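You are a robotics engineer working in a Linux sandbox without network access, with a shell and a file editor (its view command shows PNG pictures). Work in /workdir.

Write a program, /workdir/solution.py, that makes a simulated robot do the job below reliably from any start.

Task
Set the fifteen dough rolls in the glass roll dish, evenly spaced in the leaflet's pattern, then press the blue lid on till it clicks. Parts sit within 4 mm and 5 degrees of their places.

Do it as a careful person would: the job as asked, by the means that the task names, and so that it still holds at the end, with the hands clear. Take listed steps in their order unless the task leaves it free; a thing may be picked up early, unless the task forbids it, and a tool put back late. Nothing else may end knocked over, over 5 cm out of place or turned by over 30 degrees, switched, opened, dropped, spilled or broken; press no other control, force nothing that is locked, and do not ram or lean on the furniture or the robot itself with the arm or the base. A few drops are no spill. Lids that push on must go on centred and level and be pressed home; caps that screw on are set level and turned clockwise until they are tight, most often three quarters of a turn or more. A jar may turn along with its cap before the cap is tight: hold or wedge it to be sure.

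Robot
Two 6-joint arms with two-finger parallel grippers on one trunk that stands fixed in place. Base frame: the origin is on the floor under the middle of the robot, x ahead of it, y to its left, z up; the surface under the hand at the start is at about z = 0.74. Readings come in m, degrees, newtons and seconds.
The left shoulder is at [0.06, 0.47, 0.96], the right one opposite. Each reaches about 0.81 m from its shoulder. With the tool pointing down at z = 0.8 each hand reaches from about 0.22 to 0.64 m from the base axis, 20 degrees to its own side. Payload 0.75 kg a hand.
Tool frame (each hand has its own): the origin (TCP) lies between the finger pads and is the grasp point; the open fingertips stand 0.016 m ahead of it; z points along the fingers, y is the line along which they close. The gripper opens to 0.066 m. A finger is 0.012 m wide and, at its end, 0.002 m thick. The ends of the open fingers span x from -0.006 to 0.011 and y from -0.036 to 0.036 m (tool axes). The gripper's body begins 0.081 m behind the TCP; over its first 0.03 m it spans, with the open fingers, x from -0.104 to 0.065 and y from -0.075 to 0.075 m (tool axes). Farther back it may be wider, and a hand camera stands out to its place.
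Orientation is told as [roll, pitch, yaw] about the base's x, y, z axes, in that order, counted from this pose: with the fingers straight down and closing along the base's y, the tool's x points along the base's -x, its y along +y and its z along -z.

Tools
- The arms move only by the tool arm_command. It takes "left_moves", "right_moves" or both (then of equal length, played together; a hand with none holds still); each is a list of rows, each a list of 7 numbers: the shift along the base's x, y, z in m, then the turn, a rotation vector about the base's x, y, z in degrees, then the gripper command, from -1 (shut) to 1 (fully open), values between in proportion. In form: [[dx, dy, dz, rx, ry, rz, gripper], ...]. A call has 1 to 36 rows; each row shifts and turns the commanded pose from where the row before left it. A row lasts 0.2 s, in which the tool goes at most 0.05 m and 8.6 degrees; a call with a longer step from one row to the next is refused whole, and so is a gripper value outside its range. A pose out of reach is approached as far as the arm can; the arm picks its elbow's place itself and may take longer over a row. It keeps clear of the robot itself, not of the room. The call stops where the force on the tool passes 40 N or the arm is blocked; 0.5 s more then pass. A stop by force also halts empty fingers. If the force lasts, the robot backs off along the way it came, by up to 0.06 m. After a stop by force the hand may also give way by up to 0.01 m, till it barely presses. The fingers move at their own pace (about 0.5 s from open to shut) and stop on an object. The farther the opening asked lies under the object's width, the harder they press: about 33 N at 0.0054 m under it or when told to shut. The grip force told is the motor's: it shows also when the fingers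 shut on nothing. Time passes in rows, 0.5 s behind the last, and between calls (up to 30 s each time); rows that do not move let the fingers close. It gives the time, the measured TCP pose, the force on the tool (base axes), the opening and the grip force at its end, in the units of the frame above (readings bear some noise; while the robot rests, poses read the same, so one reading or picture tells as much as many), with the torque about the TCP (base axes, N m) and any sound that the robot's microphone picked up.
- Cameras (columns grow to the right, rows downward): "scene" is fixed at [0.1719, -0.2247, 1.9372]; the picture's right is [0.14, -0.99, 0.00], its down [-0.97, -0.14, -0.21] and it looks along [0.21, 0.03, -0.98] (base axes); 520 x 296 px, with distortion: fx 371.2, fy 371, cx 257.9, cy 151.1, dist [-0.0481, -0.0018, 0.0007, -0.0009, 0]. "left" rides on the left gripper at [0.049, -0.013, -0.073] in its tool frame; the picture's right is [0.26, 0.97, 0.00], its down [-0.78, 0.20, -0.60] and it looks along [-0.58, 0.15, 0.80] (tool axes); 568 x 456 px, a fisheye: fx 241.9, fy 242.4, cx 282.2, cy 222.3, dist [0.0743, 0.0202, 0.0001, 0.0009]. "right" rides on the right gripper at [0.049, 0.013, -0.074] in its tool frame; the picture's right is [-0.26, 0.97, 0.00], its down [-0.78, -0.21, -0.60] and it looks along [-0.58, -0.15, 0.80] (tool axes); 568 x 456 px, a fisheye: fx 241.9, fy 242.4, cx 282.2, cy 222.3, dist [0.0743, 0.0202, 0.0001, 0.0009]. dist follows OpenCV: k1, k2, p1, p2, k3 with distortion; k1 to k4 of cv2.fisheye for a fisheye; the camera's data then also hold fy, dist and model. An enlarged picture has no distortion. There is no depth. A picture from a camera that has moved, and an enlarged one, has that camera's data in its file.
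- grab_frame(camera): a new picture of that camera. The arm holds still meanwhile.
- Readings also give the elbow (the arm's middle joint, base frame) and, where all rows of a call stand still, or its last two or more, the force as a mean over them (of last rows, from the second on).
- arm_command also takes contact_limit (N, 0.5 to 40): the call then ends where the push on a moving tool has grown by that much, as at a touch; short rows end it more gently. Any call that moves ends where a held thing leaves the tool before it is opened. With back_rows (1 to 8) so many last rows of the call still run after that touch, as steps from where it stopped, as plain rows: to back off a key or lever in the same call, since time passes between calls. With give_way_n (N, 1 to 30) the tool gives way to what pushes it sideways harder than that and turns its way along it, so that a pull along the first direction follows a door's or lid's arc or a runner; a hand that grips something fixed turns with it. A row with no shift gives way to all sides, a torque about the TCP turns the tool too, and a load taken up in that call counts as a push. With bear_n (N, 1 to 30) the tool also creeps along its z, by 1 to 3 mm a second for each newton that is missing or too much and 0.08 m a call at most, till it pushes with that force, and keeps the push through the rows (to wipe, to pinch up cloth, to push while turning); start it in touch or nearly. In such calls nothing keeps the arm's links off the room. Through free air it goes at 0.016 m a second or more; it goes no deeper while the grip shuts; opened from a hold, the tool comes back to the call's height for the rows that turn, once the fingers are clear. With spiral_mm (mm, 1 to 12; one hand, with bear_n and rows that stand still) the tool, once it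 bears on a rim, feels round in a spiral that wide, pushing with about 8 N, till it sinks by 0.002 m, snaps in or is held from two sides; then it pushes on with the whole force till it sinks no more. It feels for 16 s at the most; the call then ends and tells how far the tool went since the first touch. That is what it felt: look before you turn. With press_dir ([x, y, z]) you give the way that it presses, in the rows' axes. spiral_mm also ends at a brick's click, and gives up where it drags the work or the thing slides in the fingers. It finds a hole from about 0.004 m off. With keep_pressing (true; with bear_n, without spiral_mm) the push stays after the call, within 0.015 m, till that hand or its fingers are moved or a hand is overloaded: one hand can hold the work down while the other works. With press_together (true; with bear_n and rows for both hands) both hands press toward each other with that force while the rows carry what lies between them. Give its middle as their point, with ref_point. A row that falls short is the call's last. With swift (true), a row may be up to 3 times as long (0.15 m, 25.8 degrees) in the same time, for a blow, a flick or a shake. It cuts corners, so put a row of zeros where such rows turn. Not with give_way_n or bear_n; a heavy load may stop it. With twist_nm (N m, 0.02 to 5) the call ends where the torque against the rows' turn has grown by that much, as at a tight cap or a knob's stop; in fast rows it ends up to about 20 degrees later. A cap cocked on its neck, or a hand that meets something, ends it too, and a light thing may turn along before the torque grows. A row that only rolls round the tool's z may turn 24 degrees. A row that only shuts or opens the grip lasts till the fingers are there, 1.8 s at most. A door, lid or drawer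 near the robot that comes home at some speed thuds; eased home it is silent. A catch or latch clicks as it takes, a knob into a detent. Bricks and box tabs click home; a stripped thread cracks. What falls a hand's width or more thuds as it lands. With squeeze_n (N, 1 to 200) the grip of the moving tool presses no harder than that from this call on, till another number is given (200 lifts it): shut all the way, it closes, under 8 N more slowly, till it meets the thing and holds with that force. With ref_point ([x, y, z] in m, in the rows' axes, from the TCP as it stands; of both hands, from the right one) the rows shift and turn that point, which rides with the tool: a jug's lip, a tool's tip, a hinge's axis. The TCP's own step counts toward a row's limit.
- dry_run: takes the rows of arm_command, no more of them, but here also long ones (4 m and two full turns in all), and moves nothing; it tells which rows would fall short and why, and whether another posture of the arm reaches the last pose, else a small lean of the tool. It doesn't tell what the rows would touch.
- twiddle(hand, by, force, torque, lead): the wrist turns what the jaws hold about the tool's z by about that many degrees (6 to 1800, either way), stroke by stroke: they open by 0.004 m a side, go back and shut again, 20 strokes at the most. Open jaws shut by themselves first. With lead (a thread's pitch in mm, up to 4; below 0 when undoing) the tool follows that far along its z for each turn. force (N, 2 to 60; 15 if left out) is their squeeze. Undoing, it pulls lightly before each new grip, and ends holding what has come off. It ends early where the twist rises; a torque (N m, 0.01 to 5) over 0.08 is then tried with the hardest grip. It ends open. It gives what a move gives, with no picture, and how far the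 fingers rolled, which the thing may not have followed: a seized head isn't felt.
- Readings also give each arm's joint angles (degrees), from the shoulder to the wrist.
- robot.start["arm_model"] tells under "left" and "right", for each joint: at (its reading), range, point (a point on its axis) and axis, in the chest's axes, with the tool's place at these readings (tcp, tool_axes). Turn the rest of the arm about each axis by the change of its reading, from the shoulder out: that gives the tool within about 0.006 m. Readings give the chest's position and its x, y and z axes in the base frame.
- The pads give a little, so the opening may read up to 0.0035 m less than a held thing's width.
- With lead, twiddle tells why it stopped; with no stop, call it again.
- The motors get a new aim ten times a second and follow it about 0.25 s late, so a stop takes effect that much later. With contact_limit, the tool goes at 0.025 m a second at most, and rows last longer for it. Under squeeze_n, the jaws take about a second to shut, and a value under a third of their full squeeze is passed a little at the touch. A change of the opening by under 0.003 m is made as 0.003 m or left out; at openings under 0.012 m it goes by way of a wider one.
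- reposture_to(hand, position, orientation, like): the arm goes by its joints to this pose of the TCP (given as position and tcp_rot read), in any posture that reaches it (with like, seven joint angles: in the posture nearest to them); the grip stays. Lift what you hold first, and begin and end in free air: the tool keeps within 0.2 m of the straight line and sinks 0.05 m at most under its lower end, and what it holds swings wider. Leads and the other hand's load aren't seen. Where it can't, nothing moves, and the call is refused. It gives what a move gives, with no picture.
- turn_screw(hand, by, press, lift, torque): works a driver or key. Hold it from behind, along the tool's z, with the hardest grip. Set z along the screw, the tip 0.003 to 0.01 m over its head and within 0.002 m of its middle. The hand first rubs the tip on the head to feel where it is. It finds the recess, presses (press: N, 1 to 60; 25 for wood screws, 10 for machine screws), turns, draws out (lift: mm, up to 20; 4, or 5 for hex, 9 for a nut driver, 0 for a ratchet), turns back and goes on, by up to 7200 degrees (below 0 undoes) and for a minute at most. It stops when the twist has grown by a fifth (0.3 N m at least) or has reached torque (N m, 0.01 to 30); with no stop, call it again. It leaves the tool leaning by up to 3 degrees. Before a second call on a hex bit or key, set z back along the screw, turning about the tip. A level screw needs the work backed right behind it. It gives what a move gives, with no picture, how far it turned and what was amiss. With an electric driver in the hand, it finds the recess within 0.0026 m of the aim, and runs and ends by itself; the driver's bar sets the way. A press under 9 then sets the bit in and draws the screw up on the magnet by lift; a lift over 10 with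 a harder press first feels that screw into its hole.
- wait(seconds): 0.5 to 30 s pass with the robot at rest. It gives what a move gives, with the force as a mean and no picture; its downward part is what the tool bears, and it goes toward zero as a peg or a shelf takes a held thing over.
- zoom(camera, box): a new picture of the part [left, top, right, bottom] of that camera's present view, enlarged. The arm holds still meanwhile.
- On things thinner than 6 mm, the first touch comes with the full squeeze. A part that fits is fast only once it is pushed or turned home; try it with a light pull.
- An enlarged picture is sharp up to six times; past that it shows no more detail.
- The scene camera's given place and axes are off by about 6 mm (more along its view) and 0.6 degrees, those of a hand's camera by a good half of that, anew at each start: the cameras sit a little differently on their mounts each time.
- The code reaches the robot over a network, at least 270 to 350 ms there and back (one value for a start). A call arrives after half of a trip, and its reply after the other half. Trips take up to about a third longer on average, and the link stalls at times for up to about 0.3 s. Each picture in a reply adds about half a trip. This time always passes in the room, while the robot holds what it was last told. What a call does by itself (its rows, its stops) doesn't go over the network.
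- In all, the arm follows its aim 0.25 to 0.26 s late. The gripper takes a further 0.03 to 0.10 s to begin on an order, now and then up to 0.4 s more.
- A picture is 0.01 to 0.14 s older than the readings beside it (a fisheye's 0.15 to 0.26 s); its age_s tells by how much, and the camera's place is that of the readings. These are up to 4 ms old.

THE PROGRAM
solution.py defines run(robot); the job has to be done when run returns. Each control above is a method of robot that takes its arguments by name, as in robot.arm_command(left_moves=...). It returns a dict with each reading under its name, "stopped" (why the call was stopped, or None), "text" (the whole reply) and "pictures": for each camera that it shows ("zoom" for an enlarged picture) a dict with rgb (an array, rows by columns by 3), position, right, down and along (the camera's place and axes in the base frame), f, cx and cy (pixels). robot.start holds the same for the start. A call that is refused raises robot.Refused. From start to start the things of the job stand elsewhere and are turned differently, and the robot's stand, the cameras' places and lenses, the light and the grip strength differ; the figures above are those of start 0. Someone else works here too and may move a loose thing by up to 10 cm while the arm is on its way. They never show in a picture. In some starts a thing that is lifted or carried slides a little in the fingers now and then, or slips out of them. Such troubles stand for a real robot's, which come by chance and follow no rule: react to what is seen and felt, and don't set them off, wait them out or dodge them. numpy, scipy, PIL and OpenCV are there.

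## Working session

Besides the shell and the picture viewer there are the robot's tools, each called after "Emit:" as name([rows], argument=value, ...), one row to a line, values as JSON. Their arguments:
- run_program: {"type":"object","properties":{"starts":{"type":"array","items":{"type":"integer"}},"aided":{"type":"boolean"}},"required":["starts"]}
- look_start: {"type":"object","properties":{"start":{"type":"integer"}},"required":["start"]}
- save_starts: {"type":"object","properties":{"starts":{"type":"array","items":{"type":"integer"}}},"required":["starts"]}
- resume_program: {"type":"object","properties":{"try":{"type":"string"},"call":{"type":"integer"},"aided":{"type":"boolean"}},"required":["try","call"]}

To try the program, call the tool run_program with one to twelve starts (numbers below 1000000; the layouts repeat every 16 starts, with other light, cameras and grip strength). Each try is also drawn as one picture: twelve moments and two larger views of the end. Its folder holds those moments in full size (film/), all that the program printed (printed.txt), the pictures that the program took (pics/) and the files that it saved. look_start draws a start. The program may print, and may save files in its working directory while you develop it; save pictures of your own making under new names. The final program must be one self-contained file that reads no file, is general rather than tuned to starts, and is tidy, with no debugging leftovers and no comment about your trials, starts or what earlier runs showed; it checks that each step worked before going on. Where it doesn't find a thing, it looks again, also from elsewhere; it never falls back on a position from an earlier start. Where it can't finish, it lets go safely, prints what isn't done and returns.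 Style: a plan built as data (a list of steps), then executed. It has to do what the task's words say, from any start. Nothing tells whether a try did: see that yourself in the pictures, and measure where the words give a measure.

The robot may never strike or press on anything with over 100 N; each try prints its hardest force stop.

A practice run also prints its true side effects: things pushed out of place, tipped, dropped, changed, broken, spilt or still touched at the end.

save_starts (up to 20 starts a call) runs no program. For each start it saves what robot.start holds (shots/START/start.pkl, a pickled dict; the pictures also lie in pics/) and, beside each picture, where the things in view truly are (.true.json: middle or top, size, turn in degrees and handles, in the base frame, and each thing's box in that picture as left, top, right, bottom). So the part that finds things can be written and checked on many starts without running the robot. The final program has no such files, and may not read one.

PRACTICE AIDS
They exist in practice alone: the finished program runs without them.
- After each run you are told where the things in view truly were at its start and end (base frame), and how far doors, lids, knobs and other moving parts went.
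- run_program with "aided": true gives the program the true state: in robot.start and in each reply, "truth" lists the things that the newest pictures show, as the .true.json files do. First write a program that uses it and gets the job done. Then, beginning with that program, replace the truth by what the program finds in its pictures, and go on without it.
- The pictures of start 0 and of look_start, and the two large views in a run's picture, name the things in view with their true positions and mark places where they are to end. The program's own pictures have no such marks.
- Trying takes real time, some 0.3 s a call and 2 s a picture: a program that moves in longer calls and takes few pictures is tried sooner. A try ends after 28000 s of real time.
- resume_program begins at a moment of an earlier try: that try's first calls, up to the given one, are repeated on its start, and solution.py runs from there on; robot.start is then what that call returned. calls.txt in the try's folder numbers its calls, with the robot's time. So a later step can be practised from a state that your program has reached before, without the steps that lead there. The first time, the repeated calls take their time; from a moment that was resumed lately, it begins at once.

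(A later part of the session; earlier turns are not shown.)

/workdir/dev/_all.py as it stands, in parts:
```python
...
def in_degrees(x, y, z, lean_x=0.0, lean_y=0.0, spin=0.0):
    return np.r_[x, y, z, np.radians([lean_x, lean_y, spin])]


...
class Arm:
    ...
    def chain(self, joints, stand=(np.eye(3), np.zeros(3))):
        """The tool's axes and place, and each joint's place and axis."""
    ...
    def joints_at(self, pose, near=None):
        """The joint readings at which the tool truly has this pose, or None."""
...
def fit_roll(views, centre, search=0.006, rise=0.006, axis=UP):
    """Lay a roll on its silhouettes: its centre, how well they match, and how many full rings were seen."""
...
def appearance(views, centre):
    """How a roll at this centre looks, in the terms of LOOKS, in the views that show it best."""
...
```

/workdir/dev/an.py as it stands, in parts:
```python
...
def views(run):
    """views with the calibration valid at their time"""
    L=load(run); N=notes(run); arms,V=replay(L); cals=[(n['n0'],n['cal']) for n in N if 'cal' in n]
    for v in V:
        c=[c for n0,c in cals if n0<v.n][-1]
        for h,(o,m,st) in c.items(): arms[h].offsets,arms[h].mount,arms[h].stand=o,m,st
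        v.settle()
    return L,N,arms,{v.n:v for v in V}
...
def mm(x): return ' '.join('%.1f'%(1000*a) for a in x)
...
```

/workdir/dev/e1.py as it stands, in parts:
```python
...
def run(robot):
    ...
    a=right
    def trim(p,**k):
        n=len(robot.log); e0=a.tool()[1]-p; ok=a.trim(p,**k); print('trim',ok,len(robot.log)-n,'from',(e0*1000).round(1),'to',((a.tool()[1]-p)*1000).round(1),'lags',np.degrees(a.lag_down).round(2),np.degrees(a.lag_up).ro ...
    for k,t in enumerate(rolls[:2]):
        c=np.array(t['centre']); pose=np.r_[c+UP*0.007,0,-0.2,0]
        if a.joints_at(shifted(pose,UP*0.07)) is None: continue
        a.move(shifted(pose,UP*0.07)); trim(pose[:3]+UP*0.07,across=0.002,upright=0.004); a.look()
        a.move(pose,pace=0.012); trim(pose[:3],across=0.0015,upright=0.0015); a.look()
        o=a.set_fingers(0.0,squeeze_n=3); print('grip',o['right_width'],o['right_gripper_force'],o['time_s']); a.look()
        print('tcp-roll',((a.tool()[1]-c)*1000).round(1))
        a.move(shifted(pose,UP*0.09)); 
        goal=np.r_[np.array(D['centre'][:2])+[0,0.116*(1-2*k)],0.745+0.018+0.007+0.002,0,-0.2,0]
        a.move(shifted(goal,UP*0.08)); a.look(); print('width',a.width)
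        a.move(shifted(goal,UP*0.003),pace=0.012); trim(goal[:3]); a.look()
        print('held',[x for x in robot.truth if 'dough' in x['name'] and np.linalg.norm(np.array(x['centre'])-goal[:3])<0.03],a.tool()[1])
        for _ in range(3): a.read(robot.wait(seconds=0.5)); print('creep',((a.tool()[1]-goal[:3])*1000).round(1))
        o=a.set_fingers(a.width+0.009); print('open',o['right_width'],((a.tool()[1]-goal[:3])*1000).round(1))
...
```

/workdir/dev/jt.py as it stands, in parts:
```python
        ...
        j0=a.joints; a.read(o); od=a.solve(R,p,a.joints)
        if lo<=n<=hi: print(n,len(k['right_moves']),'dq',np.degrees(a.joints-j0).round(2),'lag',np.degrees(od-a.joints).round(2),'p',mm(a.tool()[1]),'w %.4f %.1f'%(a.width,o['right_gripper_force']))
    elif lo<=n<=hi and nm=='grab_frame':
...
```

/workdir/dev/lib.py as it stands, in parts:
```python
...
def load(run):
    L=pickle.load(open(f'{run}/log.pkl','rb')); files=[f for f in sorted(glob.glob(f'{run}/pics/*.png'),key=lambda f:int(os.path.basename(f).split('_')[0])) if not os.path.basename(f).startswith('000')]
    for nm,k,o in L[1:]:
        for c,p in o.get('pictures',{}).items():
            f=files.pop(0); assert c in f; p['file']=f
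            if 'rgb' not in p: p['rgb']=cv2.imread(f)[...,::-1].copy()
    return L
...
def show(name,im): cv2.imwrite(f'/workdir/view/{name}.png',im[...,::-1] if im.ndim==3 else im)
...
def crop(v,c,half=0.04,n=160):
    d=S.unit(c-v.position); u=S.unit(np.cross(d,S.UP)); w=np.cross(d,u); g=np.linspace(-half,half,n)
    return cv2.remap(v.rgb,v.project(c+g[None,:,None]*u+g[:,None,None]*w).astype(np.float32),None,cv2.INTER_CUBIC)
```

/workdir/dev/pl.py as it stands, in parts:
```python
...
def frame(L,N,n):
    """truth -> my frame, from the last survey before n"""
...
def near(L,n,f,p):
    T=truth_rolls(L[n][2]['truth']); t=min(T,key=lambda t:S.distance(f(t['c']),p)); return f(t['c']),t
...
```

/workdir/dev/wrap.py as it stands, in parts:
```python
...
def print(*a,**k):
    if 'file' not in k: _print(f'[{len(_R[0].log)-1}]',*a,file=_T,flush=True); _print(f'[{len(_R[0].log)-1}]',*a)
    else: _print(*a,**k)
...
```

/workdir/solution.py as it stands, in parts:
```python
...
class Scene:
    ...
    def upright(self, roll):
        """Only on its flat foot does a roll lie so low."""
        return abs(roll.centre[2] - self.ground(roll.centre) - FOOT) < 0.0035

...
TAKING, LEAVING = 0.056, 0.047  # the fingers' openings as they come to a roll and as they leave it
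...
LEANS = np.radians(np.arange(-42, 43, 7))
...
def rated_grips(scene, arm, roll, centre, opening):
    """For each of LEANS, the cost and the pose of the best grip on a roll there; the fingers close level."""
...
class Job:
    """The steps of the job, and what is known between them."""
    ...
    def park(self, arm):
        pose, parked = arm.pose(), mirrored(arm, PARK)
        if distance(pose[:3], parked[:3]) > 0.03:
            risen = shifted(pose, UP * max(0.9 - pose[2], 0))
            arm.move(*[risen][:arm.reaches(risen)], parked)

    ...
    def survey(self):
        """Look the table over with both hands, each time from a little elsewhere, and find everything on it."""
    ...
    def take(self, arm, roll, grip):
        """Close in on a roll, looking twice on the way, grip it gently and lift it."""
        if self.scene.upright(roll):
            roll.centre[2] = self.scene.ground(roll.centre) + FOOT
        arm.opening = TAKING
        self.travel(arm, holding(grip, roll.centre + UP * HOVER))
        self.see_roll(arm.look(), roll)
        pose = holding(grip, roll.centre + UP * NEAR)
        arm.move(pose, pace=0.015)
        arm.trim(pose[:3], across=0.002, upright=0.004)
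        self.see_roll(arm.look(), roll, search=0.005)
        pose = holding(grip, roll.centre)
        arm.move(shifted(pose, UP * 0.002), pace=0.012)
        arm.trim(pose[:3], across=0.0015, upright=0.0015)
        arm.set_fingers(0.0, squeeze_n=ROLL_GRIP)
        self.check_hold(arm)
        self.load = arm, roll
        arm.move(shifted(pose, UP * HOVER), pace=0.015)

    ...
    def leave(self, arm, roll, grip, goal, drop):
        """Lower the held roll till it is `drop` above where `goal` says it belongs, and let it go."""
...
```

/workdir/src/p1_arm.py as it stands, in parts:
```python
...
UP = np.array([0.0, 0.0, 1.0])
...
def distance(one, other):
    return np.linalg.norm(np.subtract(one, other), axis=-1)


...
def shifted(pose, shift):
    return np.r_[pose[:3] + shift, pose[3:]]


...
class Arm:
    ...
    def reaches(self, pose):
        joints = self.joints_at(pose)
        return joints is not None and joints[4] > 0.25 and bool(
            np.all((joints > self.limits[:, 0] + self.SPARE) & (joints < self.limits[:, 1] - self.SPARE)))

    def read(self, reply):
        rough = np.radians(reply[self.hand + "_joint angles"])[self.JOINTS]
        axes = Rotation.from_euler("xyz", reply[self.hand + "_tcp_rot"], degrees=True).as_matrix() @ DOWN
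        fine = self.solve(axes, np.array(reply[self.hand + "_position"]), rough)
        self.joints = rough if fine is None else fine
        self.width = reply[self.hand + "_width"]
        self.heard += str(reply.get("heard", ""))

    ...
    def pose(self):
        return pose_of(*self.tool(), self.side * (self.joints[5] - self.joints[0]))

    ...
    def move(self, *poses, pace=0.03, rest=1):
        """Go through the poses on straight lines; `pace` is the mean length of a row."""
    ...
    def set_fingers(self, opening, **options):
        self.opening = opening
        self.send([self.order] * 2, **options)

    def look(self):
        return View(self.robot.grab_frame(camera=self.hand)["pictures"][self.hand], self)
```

View /workdir/view/a.png

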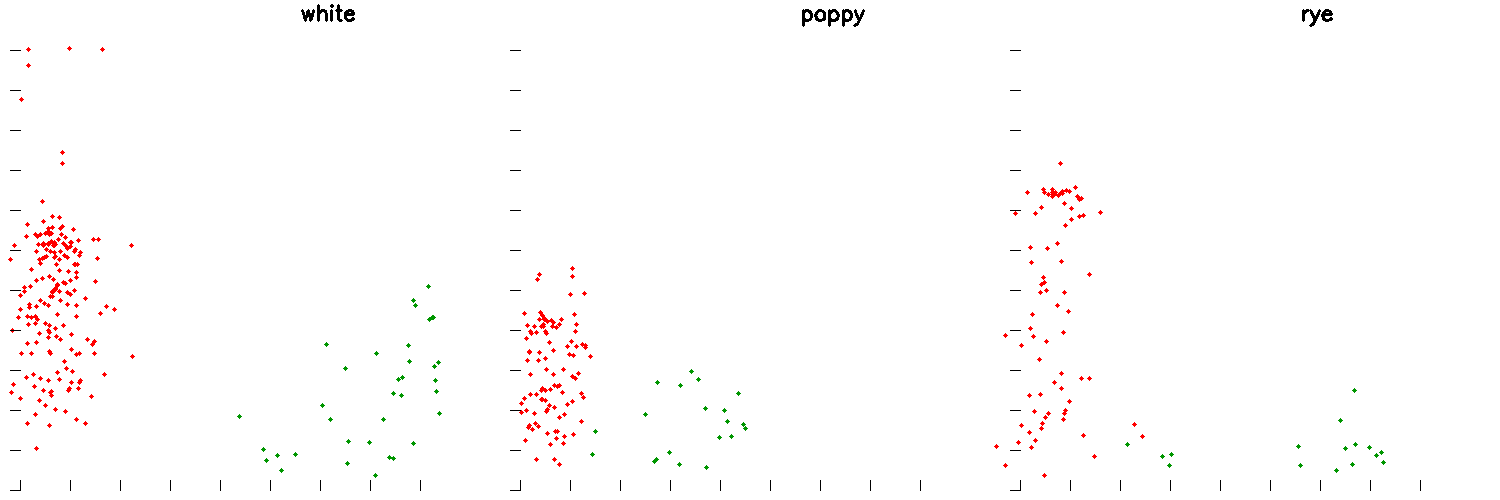

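```bash
cd /workdir && python3 - <<'E'
import pickle,numpy as np
for r in ('008_start2','008_start8'):
    L=pickle.load(open(f'runs/{r}/log.pkl','rb')); prev=1; out=[]
    for n,(nm,k,o) in enumerate(L):
        if 'squeeze_n' in k: out.append('%.4f/%.1f>%.1f'%(o['right_width'],o['right_gripper_force'],L[n+1][2].get('right_gripper_force',-1)))
    print(r,*out)
s=open('src/p1_arm.py').read()
s=s.replace('''        return joints is not None and joints[4] > 0.25 and bool(
''','''        return joints is not None and joints[4] > 0.45 and abs(joints[3]) < 0.9 and bool(
''')
open('src/p1_arm.py','w').write(s)
E
cat > dev/e4.py <<'E'

def run(robot):
    job=Job(robot); job.survey(); sc=job.scene; global ROLL_GRIP
    def tr(c):
        t=min([t for t in robot.truth if 'dough' in t['name']],key=lambda t:distance(t['centre'],c)); return t['name'][:5],t['centre'],t['tilt'],t['size']
    print([(r.kind,r.centre.round(3)) for r in sc.rolls if not sc.upright(r)])
    a=job.left
    ok=[r for r in sorted(sc.rolls,key=lambda r:distance(r.centre,a.shoulder)) if sc.upright(r)]
    # squeeze test, in place
    for r,f in zip(ok,(1,2,3,5,8,14)):
        g=min(rated_grips(sc,a,r,r.centre,TAKING),key=lambda x:x[0])[1]; ROLL_GRIP=f
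        try:
            job.take(a,r,g); o=[x for x in robot.log if 'squeeze_n' in x[1]][-1][2]; c=r.centre.copy()
            print('squeeze',f,r.kind,c.round(3),o['left_width'],o['left_gripper_force'],robot.log[-1][2]['left_width'],robot.log[-1][2]['left_gripper_force'])
            job.leave(a,r,g,lambda:c,0.001); a.look(); print('   ',tr(c))
        except Trouble as t: print('squeeze',f,t); a.set_fingers(TAKING); a.move(shifted(a.pose(),UP*0.06))
    ROLL_GRIP=2
    for r,(i,j) in zip(ok[:4],((2,8),(1,10),(0,11),(0,12))):
        G=rated_grips(sc,a,r,r.centre,TAKING); c=r.centre+UP*0.008
        if G[i][1] is None: print('no grip',i); continue
        g=G[i][1]; spin=g[5]; h=np.r_[g[:3],-LEANS[j]*np.sin(spin),LEANS[j]*np.cos(spin),spin]; H=rated_grips(sc,a,r,c,LEAVING)[j][1]
        if H is None: print('no leave',j); continue
        try:
            job.take(a,r,g); job.leave(a,r,H,lambda:c,0.001); a.look(); print('turned',np.degrees(LEANS[j]-LEANS[i]).round(),c.round(3),tr(c)); robot.wait(seconds=5); a.look(); print('   later',tr(c))
        except Trouble as t: print('turn',t); a.set_fingers(TAKING); a.move(shifted(a.pose(),UP*0.06))
    job.park(a)
E
cat src/p*.py dev/e4.py dev/wrap.py > solution.py
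```

```text
008_start2 0.0360/9.9>5.4 0.0367/9.0>4.7 0.0389/4.0>3.1 0.0400/3.1>2.4 0.0410/2.2>5.2 0.0407/1.6>3.9 0.0400/2.2>1.8 0.0374/1.4>4.9 0.0360/6.3>4.6 0.0382/10.2>4.1 0.0392/2.0>2.3 0.0392/2.9>2.8 0.0374/0.5>5.0 0.0400/2.7>4.9 0.0378/3.4>3.1 0.0378/3.4>2.7 0.0407/2.5>4.8 0.0374/10.4>4.2
008_start8 0.0000/19.3>0.1 0.0382/4.2>3.0 0.0382/5.0>4.1 0.0366/0.8>4.3 0.0389/7.3>3.3 0.0382/3.7>2.0 0.0391/7.7>2.6 0.0349/9.8>5.4 0.0394/2.1>2.3
```

Emit:
run_program(starts=[14], aided=true)

```text
start 14: the program ran to its end; ended at 426 s after 202 calls; force stops 0; side effects: roll white1 broken; picture: runs/009_start14/film.png
truly, at the start (base frame, m): glass roll dish middle [0.361, -0.153, 0.767], turned -86.0 degrees; rye dough roll middle [0.294, 0.204, 0.77], turned 155.0 degrees; white dough roll middle [0.245, 0.118, 0.77], turned -40.0 degrees; poppy seed dough roll middle [0.536, 0.041, 0.758], turned 102.0 degrees; white dough roll middle [0.612, 0.299, 0.758], turned 31.0 degrees; rye dough roll middle [0.287, 0.347, 0.758], turned 55.0 degrees; white dough roll middle [0.456, 0.119, 0.77], turned 160.0 degrees; poppy seed dough roll middle [0.339, 0.108, 0.77], turned -70.0 degrees; rye dough roll middle [0.51, 0.364, 0.758], turned -169.0 degrees; poppy seed dough roll middle [0.631, 0.182, 0.758], turned 143.0 degrees; white dough roll middle [0.373, 0.27, 0.77], turned 169.0 degrees; rye dough roll middle [0.255, 0.277, 0.77], turned -75.0 degrees; white dough roll middle [0.523, 0.294, 0.77], turned -123.0 degrees; poppy seed dough roll middle [0.361, 0.342, 0.758], turned 116.0 degrees; white dough roll middle [0.623, 0.115, 0.758], turned -112.0 degrees; rye dough roll middle [0.407, 0.195, 0.77], turned 53.0 degrees
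truly, at the end (base frame, m): glass roll dish middle [0.361, -0.153, 0.767], turned -86.0 degrees; rye dough roll middle [0.296, 0.204, 0.77], turned 154.0 degrees; white dough roll middle [0.244, 0.119, 0.77], turned -40.0 degrees; poppy seed dough roll middle [0.536, 0.041, 0.758], turned 102.0 degrees; white dough roll middle [0.612, 0.299, 0.758], turned 31.0 degrees; rye dough roll middle [0.271, 0.353, 0.758], turned 173.0 degrees; white dough roll middle [0.456, 0.119, 0.77], turned 160.0 degrees; poppy seed dough roll middle [0.339, 0.108, 0.77], turned -70.0 degrees; rye dough roll middle [0.51, 0.364, 0.758], turned -169.0 degrees; poppy seed dough roll middle [0.631, 0.182, 0.758], turned 143.0 degrees; white dough roll middle [0.373, 0.271, 0.77], turned 169.0 degrees; rye dough roll middle [0.293, 0.251, 0.77], turned 78.0 degrees; white dough roll middle [0.523, 0.294, 0.77], turned -123.0 degrees; poppy seed dough roll middle [0.384, 0.367, 0.758], turned -4.0 degrees; white dough roll middle [0.623, 0.115, 0.758], turned -112.0 degrees; rye dough roll middle [0.488, 0.219, 0.77], turned 52.0 degrees
[53] [('white', array([0.623, 0.184, 0.761]))]
[63] squeeze 1 rye [0.278 0.348 0.754] 0.0391 8.7 0.0381 3.4
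[72]     ('rye d', [0.289, 0.346, 0.758], 0, [0.044, 0.044, 0.036])
[74] squeeze 2 a rye roll is not where it was
[85] squeeze 3 poppy [0.352 0.344 0.754] 0.0367 5.5 0.036 3.8
[92]     ('poppy', [0.362, 0.342, 0.758], 0, [0.044, 0.044, 0.036])
[100] squeeze 5 rye [0.285 0.206 0.766] 0.0386 3.8 0.0385 3.2
[110]     ('rye d', [0.295, 0.205, 0.77], 0, [0.044, 0.044, 0.036])
[117] squeeze 8 white [0.364 0.272 0.766] 0.0384 6.2 0.0365 4.9
[127]     ('white', [0.373, 0.271, 0.77], 0, [0.044, 0.044, 0.036])
[135] squeeze 14 white [0.237 0.118 0.766] 0.0353 11.5 0.0309 12.0
[142]     ('white', [0.244, 0.119, 0.77], 0, [0.044, 0.044, 0.036])
[159] turned 42.0 [0.278 0.348 0.762] ('rye d', [0.271, 0.353, 0.758], 0, [0.044, 0.044, 0.036])
[161]    later ('rye d', [0.271, 0.353, 0.758], 0, [0.044, 0.044, 0.036])
[178] turned 63.0 [0.245 0.278 0.774] ('rye d', [0.293, 0.251, 0.77], 163, [0.044, 0.044, 0.036])
[180]    later ('rye d', [0.293, 0.251, 0.77], 163, [0.044, 0.044, 0.036])
[199] turned 77.0 [0.352 0.344 0.762] ('poppy', [0.384, 0.367, 0.758], 163, [0.044, 0.044, 0.036])
[201]    later ('poppy', [0.384, 0.367, 0.758], 163, [0.044, 0.044, 0.036])
[201] no grip 0
calls 203 cpu 15s
```

```bash
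cd /workdir && cat > dev/t17.py <<'E'
import sys; sys.path.insert(0,'dev')
from pl import *
L,N,arms,V=views('runs/009_start14')
for x,z in((0.36,0.93),(0.42,0.93),(0.30,0.93)):
 for spin in (0,90,-90):
  a=arms['left']; p0=S.in_degrees(x,0.15,0.95,0,0,spin); j=a.joints_at(p0); p1=S.in_degrees(x,0.0,z,-90,0,spin); lo=9
  for t in np.linspace(0,1,30):
    j=a.joints_at(p0+(p1-p0)*t,j); lo=min(lo,j[4])
  a.joints=j; print(x,spin,np.degrees(j).round(),'minJ5 %.0f'%np.degrees(lo),np.degrees(a.pose()[3:]).round(),'elbow',a.chain(j)[2][2].round(3))
sv=[v for n,v in V.items() if n<=53]; c=np.array([0.623,0.184,0.761]); print('overturned poppy',S.appearance(sv,c).round(2),[(r['kind'][0],r['centre'][:2].round(2).tolist()) for r in N[0]['scene']['rolls']])
ims=[crop(v,c,0.05,200) for v in sorted(sv,key=lambda v:S.distance(v.position,c))[:4]]
n=[n for n in N if n['name']=='see_roll' and 'trouble' in n][0]; v=V[n['n0']]; q=n['args'][1]['centre']; f=S.fit_roll([v],q,0.008,0.0002); print(n['n0'],mm(f[0]-q),f[1:],S.appearance([v],f[0])); ims.append(crop(v,q,0.05,200))
f=frame(L,N,200); c2=near(L,201,f,np.array([0.376,0.368,0.762]))[0]+[0,0,0.004]; ims.append(crop(V[201],c2,0.05,200)); print(S.appearance([V[201]],c2))
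show('a',np.hstack(ims))
E
python3 dev/t17.py
```

```text
0.36 0 [ 42.  35. 108. 126.  62. -62.] minJ5 36 [-90.  -0.   0.] elbow [0.225 0.322 1.171]
0.36 90 [ 42.  35. 108. 126.  62.  28.] minJ5 36 [-90.  -0.  90.] elbow [0.225 0.322 1.171]
0.36 -90 [  42.   35.  108.  126.   62. -152.] minJ5 36 [-90.  -0. -90.] elbow [0.225 0.322 1.171]
0.42 0 [ 37.  41.  96. 119.  61. -54.] minJ5 42 [-90.  -0.   0.] elbow [0.253 0.325 1.148]
0.42 90 [ 37.  41.  96. 119.  61.  36.] minJ5 42 [-90.  -0.  90.] elbow [0.253 0.325 1.148]
0.42 -90 [  37.   41.   96.  119.   61. -144.] minJ5 42 [-90.  -0. -90.] elbow [0.253 0.325 1.148]
0.3 0 [ 48.  31. 118. 135.  63. -69.] minJ5 30 [-90.  -0.  -0.] elbow [0.196 0.317 1.188]
0.3 90 [ 48.  31. 118. 135.  63.  20.] minJ5 30 [-90.  -0.  90.] elbow [0.196 0.317 1.188]
0.3 -90 [  48.   31.  118.  135.   63. -159.] minJ5 30 [-90.  -0. -90.] elbow [0.195 0.318 1.188]
overturned poppy [0.74 0.07 0.21 0.02] [('r', [0.28, 0.35]), ('w', [0.6, 0.3]), ('w', [0.62, 0.18]), ('w', [0.62, 0.12]), ('r', [0.5, 0.37]), ('w', [0.36, 0.27]), ('p', [0.45, 0.12]), ('w', [0.51, 0.3]), ('w', [0.24, 0.12]), ('r', [0.25, 0.28]), ('p', [0.53, 0.04]), ('r', [0.4, 0.2]), ('r', [0.29, 0.21]), ('p', [0.35, 0.34]), ('p', [0.33, 0.11])]
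74 0.7 -0.0 0.0 (np.float64(0.07838321470549442), 1.0) [-0.0046  0.2261  0.255   0.024 ]
[ 0.1777 -0.1469 -0.1381  0.0252]
```

View /workdir/view/a.png

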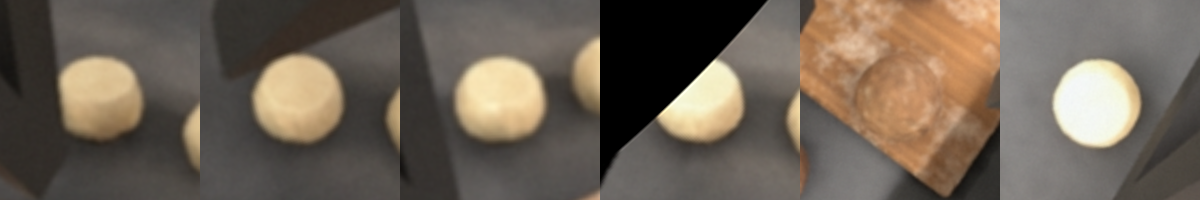

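```bash
cd /workdir; wc -l src/*.py dev/*.py; cat src/p1_arm.py src/p2_view.py
```

```text
   214 src/p1_arm.py
   151 src/p2_view.py
   109 src/p3_find.py
    99 src/p4_rims.py
   174 src/p5_scene.py
    70 src/p6_plan.py
   206 src/p7_job.py
  1023 dev/_all.py
    26 dev/an.py
    29 dev/base.py
     8 dev/calall.py
    39 dev/cam.py
    15 dev/cover.py
    14 dev/dry.py
    38 dev/e1.py
    39 dev/e2.py
    20 dev/e3.py
    26 dev/e4.py
    30 dev/fit.py
    17 dev/fric.py
    10 dev/jt.py
    20 dev/kin.py
    32 dev/lagfit.py
     9 dev/lags.py
    32 dev/leaf.py
    36 dev/leaf2.py
    62 dev/lib.py
    14 dev/lid1.py
    10 dev/mont.py
    18 dev/ov.py
    24 dev/pl.py
    20 dev/plane.py
    61 dev/pre.py
    25 dev/prof.py
    28 dev/reach.py
    32 dev/ring0.py
    83 dev/sfm.py
    14 dev/t1.py
     7 dev/t10.py
     8 dev/t11.py
    17 dev/t12.py
    16 dev/t13.py
    21 dev/t14.py
     6 dev/t15.py
    25 dev/t16.py
    14 dev/t17.py
     7 dev/t2.py
    47 dev/t3.py
    35 dev/t4.py
    11 dev/t5.py
    28 dev/t6.py
    14 dev/t7.py
    18 dev/t8.py
    10 dev/t9.py
    26 dev/tile.py
    17 dev/tilts.py
    52 dev/wrap.py
  3256 total
"""Set fifteen dough rolls in the glass dish in the leaflet's pattern and press the lid on.

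Lengths are in metres and angles in radians. Points are in the base frame, levelled on the
table. A pose is the vector [x, y, z, lean about x, lean about y, spin].
"""
import itertools
from dataclasses import dataclass

import cv2
import numpy as np
from scipy import ndimage
from scipy.optimize import linear_sum_assignment
from scipy.spatial.transform import Rotation

DOWN = np.diag([-1.0, 1.0, -1.0])
UP = np.array([0.0, 0.0, 1.0])
OPEN = 0.066
FINGERTIP = 0.016

TABLE = 0.74
BOARD_TOP = TABLE + 0.012
DISH_RIM = TABLE + 0.055
DISH_DEPTH = 0.05
RADIUS = 0.022  # a roll is a ball of this radius, cut flat at FOOT below its centre
FOOT = 0.014


class Trouble(Exception):
    """A step could not be done."""


# ---------------------------------------------------------------- geometry

def turn(vector):
    return cv2.Rodrigues(np.asarray(vector, float))[0]


def turn_vector(matrix):
    return Rotation.from_matrix(matrix).as_rotvec()


def unit(vectors):
    return vectors / (np.linalg.norm(vectors, axis=-1, keepdims=True) + 1e-12)


def distance(one, other):
    return np.linalg.norm(np.subtract(one, other), axis=-1)


def lattice(*spans):
    return np.stack(np.meshgrid(*spans, indexing="ij"), -1)


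def attitude(pose):
    """The tool's axes, as columns, at a pose."""
    return turn([pose[3], pose[4], 0.0]) @ turn(UP * pose[5]) @ DOWN


def pose_of(axes, point, rough_spin):
    """The pose of a tool with these axes, with its spin within half a turn of the rough one."""
    lean = unit(np.cross(axes[:, 2], UP)) * np.arccos(np.clip(-axes[2, 2], -1, 1))
    spin = turn_vector(turn(-lean) @ axes @ DOWN)[2]
    return np.r_[point, lean[:2], spin + 2 * np.pi * np.round((rough_spin - spin) / (2 * np.pi))]


def in_degrees(x, y, z, lean_x=0.0, lean_y=0.0, spin=0.0):
    return np.r_[x, y, z, np.radians([lean_x, lean_y, spin])]


def shifted(pose, shift):
    return np.r_[pose[:3] + shift, pose[3:]]


# -------------------------------------------------------------------- arms

class Arm:
    """One arm: its kinematics, the errors of its readings and the friction in its joints."""

    JOINTS = [0, 1, 3, 4, 5, 6]
    STICKING = np.radians([0.25, 1.35, 0.85, 0.35, 0.45, 0.35])
    SPARE = np.radians([8, 5, 18, 8, 5, 8])
    TRIM_JOINTS = [0, 1, 4]
    SAG = 0.007

    def __init__(self, robot, hand):
        self.robot, self.hand = robot, hand
        model = robot.start["arm_model"][hand]
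        chest = np.array(robot.start["chest axes"]).T
        origin = np.array(robot.start["chest position"])
        self.home = np.radians(model["at"])[self.JOINTS]
        self.limits = np.radians(model["range"])[self.JOINTS]
        self.origins = np.array(model["point"])[self.JOINTS] @ chest.T + origin
        self.axes = unit(np.array(model["axis"])[self.JOINTS] @ chest.T)
        self.home_point = chest @ model["tcp"] + origin
        self.home_axes = Rotation.from_matrix(chest @ np.array(model["tool_axes"]).T).as_matrix()
        self.shoulder = self.origins[1]
        self.side = np.sign(self.shoulder[1])
        self.offsets, self.mount = np.zeros(6), np.zeros(6)
        self.stand = np.eye(3), np.zeros(3)
        self.opening, self.heard = OPEN, ""
        self.read(robot.start)
        self.order = self.solve(DOWN, self.tool()[1] + UP * self.SAG, self.joints)
        self.lag_up, self.lag_down = (self.order - self.joints + sign * self.STICKING / 2 for sign in (1, -1))

    def chain(self, joints, stand=(np.eye(3), np.zeros(3))):
        """The tool's axes and place, and each joint's place and axis."""
        (rotation, shift), origins, axes = stand, [], []
        for origin, axis, angle in zip(self.origins, self.axes, joints - self.home):
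            origins.append(rotation @ origin + shift)
            axes.append(rotation @ axis)
            step = turn(axes[-1] * angle)
            rotation, shift = step @ rotation, step @ (shift - origins[-1]) + origins[-1]
        return rotation @ self.home_axes, rotation @ self.home_point + shift, np.array(origins), np.array(axes)

    def solve(self, axes, point, joints):
        """The joint angles near `joints` at which the readings would show the tool so, or None."""
        for _ in range(25):
            now_axes, now_point, origins, joint_axes = self.chain(joints)
            error = np.r_[point - now_point, turn_vector(axes @ now_axes.T)]
            if np.abs(error).max() < 1e-5:
                return joints
            jacobian = np.r_[np.cross(joint_axes, now_point - origins).T, joint_axes.T]
            step = np.linalg.lstsq(jacobian, error, rcond=None)[0]
            joints = joints + step / max(1.0, np.abs(step).max() / 0.4)
        return None

    def joints_at(self, pose, near=None):
        """The joint readings at which the tool truly has this pose, or None."""
        if near is None:
            way = pose[:2] - self.shoulder[:2]
            heading = -self.side * np.arctan2(way[1], way[0])
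            near = np.array([heading, 0.3, 1.5, 0.0, 1.3, heading + self.side * pose[5]])
        rotation, shift = self.stand
        joints = self.solve(rotation.T @ attitude(pose), (pose[:3] - shift) @ rotation, near + self.offsets)
        return None if joints is None else joints - self.offsets

    def reaches(self, pose):
        joints = self.joints_at(pose)
        return joints is not None and joints[4] > 0.45 and abs(joints[3]) < 0.9 and bool(
            np.all((joints > self.limits[:, 0] + self.SPARE) & (joints < self.limits[:, 1] - self.SPARE)))

    def read(self, reply):
        rough = np.radians(reply[self.hand + "_joint angles"])[self.JOINTS]
        axes = Rotation.from_euler("xyz", reply[self.hand + "_tcp_rot"], degrees=True).as_matrix() @ DOWN
        fine = self.solve(axes, np.array(reply[self.hand + "_position"]), rough)
        self.joints = rough if fine is None else fine
        self.width = reply[self.hand + "_width"]
        self.heard += str(reply.get("heard", ""))

    def tool(self):
        """Where the tool truly is: its axes and its place."""
        return self.chain(self.joints + self.offsets, self.stand)[:2]

    def pose(self):
        return pose_of(*self.tool(), self.side * (self.joints[5] - self.joints[0]))

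    def send(self, orders, **options):
        """Play commanded joint angles as rows, and learn from how the joints trail them."""
        before = self.joints
        for first in range(0, len(orders), 36):
            path = [self.chain(order)[:2] for order in [self.order] + orders[first:first + 36]]
            rows = [np.r_[end - start, np.degrees(turn_vector(after @ axes.T)), 2 * self.opening / OPEN - 1]
                    for (axes, start), (after, end) in zip(path, path[1:])]
            reply = self.robot.arm_command(**{self.hand + "_moves": np.round(rows, 6).tolist()}, **options)
            self.read(reply)
            self.order = orders[first + len(rows) - 1]
            if reply["stopped"]:
                self.order = self.joints + (self.lag_up + self.lag_down) / 2
                raise Trouble(f"the {self.hand} arm was stopped: {reply['stopped']}")
        lag, moved = self.order - self.joints, self.joints - before
        rose, fell = moved > np.radians(0.12), moved < -np.radians(0.12)
        self.lag_up = np.where(rose, lag, np.where(fell, lag + self.STICKING, np.maximum(self.lag_up, lag)))
        self.lag_down = np.where(fell, lag, np.where(rose, lag - self.STICKING, np.minimum(self.lag_down, lag)))
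        return reply

    def lag_toward(self, way, lag):
        """How far each command must lead its joint for the joint to go this way; still joints keep `lag`."""
        return np.where(np.abs(way) < np.radians(0.02), lag, np.where(way > 0, self.lag_up, self.lag_down))

    def move(self, *poses, pace=0.03, rest=1):
        """Go through the poses on straight lines; `pace` is the mean length of a row."""
        start, joints, lag, orders = self.pose(), self.joints, self.order - self.joints, []
        for pose in poses:
            change = pose - start
            count = int(max(np.linalg.norm(change[:3]) / pace, np.linalg.norm(change[3:]) / np.radians(5.5))) + 2
            for part in np.arange(1, count + 1) / count:
                ahead = self.joints_at(start + change * (part - 0.05 * np.sin(2 * np.pi * part)), joints)
                if ahead is None:
                    raise Trouble(f"the {self.hand} hand cannot reach {np.round(pose[:3], 3)}")
                lag = lag + np.clip(self.lag_toward(ahead - joints, lag) - lag, -0.012, 0.012)
                joints, orders = ahead, orders + [ahead + lag]
            start = pose
        self.send(orders + orders[-1:] * rest)

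    def trim(self, point, across=0.0007, upright=0.001, tries=9):
        """Nudge the tool against its friction till it is at the point; only the first nudges may go down."""
        for attempt in range(tries):
            _, now, origins, axes = self.chain(self.joints + self.offsets, self.stand)
            error = point - now
            error[2] *= abs(error[2]) > upright and (error[2] > 0 or attempt < 3)
            if np.linalg.norm(error[:2]) < across and not error[2]:
                break
            way = np.zeros(6)
            way[self.TRIM_JOINTS] = np.linalg.solve(np.cross(axes, now - origins)[self.TRIM_JOINTS].T, error)
            self.send([self.joints + way + self.lag_toward(way, self.order - self.joints)] * 3)
        if distance(point, self.tool()[1]) > 0.004 + max(across, upright):
            raise Trouble(f"the {self.hand} hand does not get to {np.round(point, 3)}")

    def set_fingers(self, opening, **options):
        self.opening = opening
        self.send([self.order] * 2, **options)

    def look(self):
        return View(self.robot.grab_frame(camera=self.hand)["pictures"][self.hand], self)


# ---------------------------------------------------------------- pictures

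def finger_slices(width, margin=0.0):
    """Outlines across both fingers, from tip to root, in the tool frame: [finger, slice, point, xyz]."""
    back = np.r_[np.linspace(0.0, 0.066, 12), 0.08, 0.097][:, None]
    half = np.minimum(0.0065 + 0.33 * back, 0.029) + margin
    inner, outer = 0.07 * back - margin, np.minimum(0.0025 + 0.37 * back, 0.022) + margin
    across = np.tile(np.linspace(-1, 1, 5), 2)
    outside = np.repeat([False, True], 5)
    depth = FINGERTIP - back + margin * (back == 0) + 0 * across
    finger = np.stack([0.001 + half * across, width / 2 + np.where(outside, outer, inner), depth], -1)
    return np.array([finger, finger * [1, -1, 1]])


class View:
    """A picture from a hand's fisheye camera, with the camera's true place."""

    def __init__(self, picture, arm):
        self.rgb, self.arm, self.joints, self.width = picture["rgb"], arm, arm.joints, arm.width
        self.tone = cv2.GaussianBlur(np.log(self.rgb.astype(np.float32) + 20), (0, 0), 0.8)
        self.focal = np.array([picture["f"], picture.get("fy", picture["f"])])
        self.middle = np.array([picture["cx"], picture["cy"]])
        self.bend = np.r_[picture["dist"][3::-1], 1.0]
        axes, point = arm.chain(arm.joints)[:2]
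        told = Rotation.from_matrix(np.array([picture[name] for name in ("right", "down", "along")]).T)
        self.on_tool = axes.T @ told.as_matrix(), axes.T @ (picture["position"] - point)
        self.settle()

    def placed(self, offsets, mount):
        axes, point = self.arm.chain(self.joints + offsets, self.arm.stand)[:2]
        return axes @ turn(mount[:3]) @ self.on_tool[0], point + axes @ (self.on_tool[1] + mount[3:])

    def settle(self, margin=0.002):
        """Take over the arm's calibration, and mark the pixels that show neither gripper nor lens rim."""
        self.axes, self.position = self.placed(self.arm.offsets, self.arm.mount)
        self.tool_axes, self.tool_point = self.arm.chain(self.joints + self.arm.offsets, self.arm.stand)[:2]
        height, width = self.rgb.shape[:2]
        rays = self.rays(np.stack(np.meshgrid(np.arange(0, width, 4) + 1.5, np.arange(0, height, 4) + 1.5), -1))
        clear = (rays @ self.axes[:, 2] > 0.47) & (rays @ self.tool_axes[:, 2] > 0.2)
        self.clear = cv2.resize(clear.astype(np.uint8), (width, height), interpolation=cv2.INTER_NEAREST)
        self.clear[[0, 1, -2, -1]] = self.clear[:, [0, 1, -2, -1]] = 0
        for finger in self.project(finger_slices(self.width, margin) @ self.tool_axes.T + self.tool_point):
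            for pair in zip(finger, finger[1:]):
                cv2.fillConvexPoly(self.clear, cv2.convexHull(np.vstack(pair).round().astype(np.int32)), 0)

    def project(self, points):
        local = (points - self.position) @ self.axes
        off_axis = np.hypot(local[..., 0], local[..., 1]) + 1e-12
        angle = np.arctan2(off_axis, local[..., 2])
        scale = angle * np.polyval(self.bend, angle ** 2) / off_axis
        return local[..., :2] * scale[..., None] * self.focal + self.middle

    def rays(self, pixels):
        flat = (pixels - self.middle) / self.focal
        angles = np.linspace(0.0, 1.6, 400)
        angle = np.interp(np.linalg.norm(flat, axis=-1), angles * np.polyval(self.bend, angles ** 2), angles)
        return np.concatenate([unit(flat) * np.sin(angle)[..., None], np.cos(angle)[..., None]], -1) @ self.axes.T

    def sample(self, image, points):
        """The image's values where the points show, and whether they do show."""
        pixels = self.project(points).astype(np.float32).reshape(-1, points.shape[-2], 2)
        values = cv2.remap(image, pixels, None, cv2.INTER_LINEAR)
        seen = cv2.remap(self.clear, pixels, None, cv2.INTER_NEAREST) > 0
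        return values.reshape(points.shape[:-1] + image.shape[2:]), seen.reshape(points.shape[:-1])

    def slopes(self, image, points, normals, steps):
        """How the image changes per pixel along each normal, and where that can be seen."""
        values, seen = self.sample(image, points[:, None] + normals[:, None] * steps[:, None])
        pixels_per_step = (steps[1] - steps[0]) * self.focal[0] / distance(points, self.position)
        slopes = np.gradient(values, axis=1).T / pixels_per_step
        return (slopes * seen.T).T, seen


# ------------------------------------------------------------- calibration

def match_features(views):
    """Features that two views share: the views' numbers, and the rays in each camera's own axes."""
    sift, features, matches = cv2.SIFT_create(nfeatures=800, contrastThreshold=0.012), {}, []
    for number, view in enumerate(views):
        view.settle(margin=0.006)
        spots, looks = sift.detectAndCompute(cv2.cvtColor(view.rgb, cv2.COLOR_RGB2GRAY), view.clear)
        if len(spots) >= 10:
            pixels = np.array([spot.pt for spot in spots]) - 0.25
            features[number] = view.rays(pixels) @ view.axes, unit(np.sqrt(looks)).astype(np.float32)
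    for (first, one), (second, other) in itertools.combinations(features.items(), 2):
        gaps = 1 - one[1] @ other[1].T
        best, (nearest, runner_up) = gaps.argmin(1), np.partition(gaps, 1, axis=1)[:, :2].T
        good = (nearest < 0.55 * runner_up) & (gaps.argmin(0)[best] == np.arange(len(best)))
        matches.append(np.c_[np.tile([first, second], (good.sum(), 1)), one[0][good], other[0][best[good]]])
    matches = np.vstack(matches)
    return matches[:, :2].astype(int), matches[:, 2:].reshape(-1, 2, 3)


def levelling(points):
    """The turn and shift that lay the plane of most points, the floury board's top, level at its height."""
    points = points[np.abs(points[:, 2] - BOARD_TOP) < 0.02]
    if len(points) < 100:
        raise Trouble("too little of the board was seen to level the arms on it")
    middle = np.median(points, axis=0)
    terms, heights = np.c_[points[:, :2] - middle[:2], np.ones(len(points))], points[:, 2] - middle[2]
    plane = np.zeros(3)
    for scale in np.geomspace(0.005, 0.0015, 15):
        weights = np.exp(-((heights - terms @ plane) / scale) ** 2 / 2)
        plane = np.linalg.solve(terms.T * weights @ terms, terms.T @ (weights * heights))
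    rotation = turn([-plane[1], plane[0], 0.0])
    return rotation, np.r_[middle[:2], BOARD_TOP] - rotation @ (middle + UP * plane[2])


def calibrate(arms, views):
    """Find the joints' zero errors and the cameras' mounts that make matched rays meet.

    Returns the points in which the rays meet.
    """
    for arm in arms:
        arm.stand = np.eye(3), np.zeros(3)
    pairs, rays = match_features(views)
    spread = np.tile(np.r_[np.radians([2, 1, 1, 4, 3, 0.7]), [0.008] * 3, [0.004] * 3], len(arms))

    def lines(values):
        errors = dict(zip(arms, (values * spread).reshape(-1, 2, 6)))
        axes, places = map(np.array, zip(*(view.placed(*errors[view.arm]) for view in views)))
        return np.einsum("mkij,mkj->mki", axes[pairs], rays), places[pairs]

    def misses(values):
        ways, places = lines(values)
        normals = np.cross(ways, unit(places[:, 1] - places[:, 0])[:, None])
        miss = (normals[:, 0] * ways[:, 1]).sum(1) / np.sqrt((normals ** 2).sum((1, 2)) + 1e-4)
        return miss * views[0].focal[0]

    values, prior = np.zeros(len(spread)), np.eye(len(spread))
    for scale in (12, 8, 5, 3, 2, 1.2, 0.8, 0.5, 0.4, 0.4, 0.4, 0.4):
        miss = misses(values)
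        slopes = np.array([misses(values + 1e-3 * step) - miss for step in prior]).T / 1e-3
        weights = 1 / (1 + (miss / (2 * scale)) ** 2) ** 2 / scale ** 2 / 20
        values -= np.linalg.solve(slopes.T * weights @ slopes + prior, slopes.T @ (weights * miss) + values)
    good = np.abs(misses(values)) < 0.6
    if good.mean() < 0.4:
        raise Trouble("the hands' pictures do not agree with each other")
    ways, places = lines(values)
    normal = np.cross(ways[:, 0], ways[:, 1])
    size = np.linalg.norm(normal, axis=1) + 1e-9
    reach = (np.cross(places[:, 1] - places[:, 0], ways[:, 1]) * normal).sum(1) / size ** 2
    points = (places[:, 0] + ways[:, 0] * reach[:, None])[good & (reach > 0.1) & (size > 0.15)]
    stand = levelling(points)
    for arm, (offsets, mount) in zip(arms, (values * spread).reshape(-1, 2, 6)):
        arm.offsets, arm.mount, arm.stand = offsets, mount, stand
    for view in views:
        view.settle()
    return points @ stand[0].T + stand[1]
```

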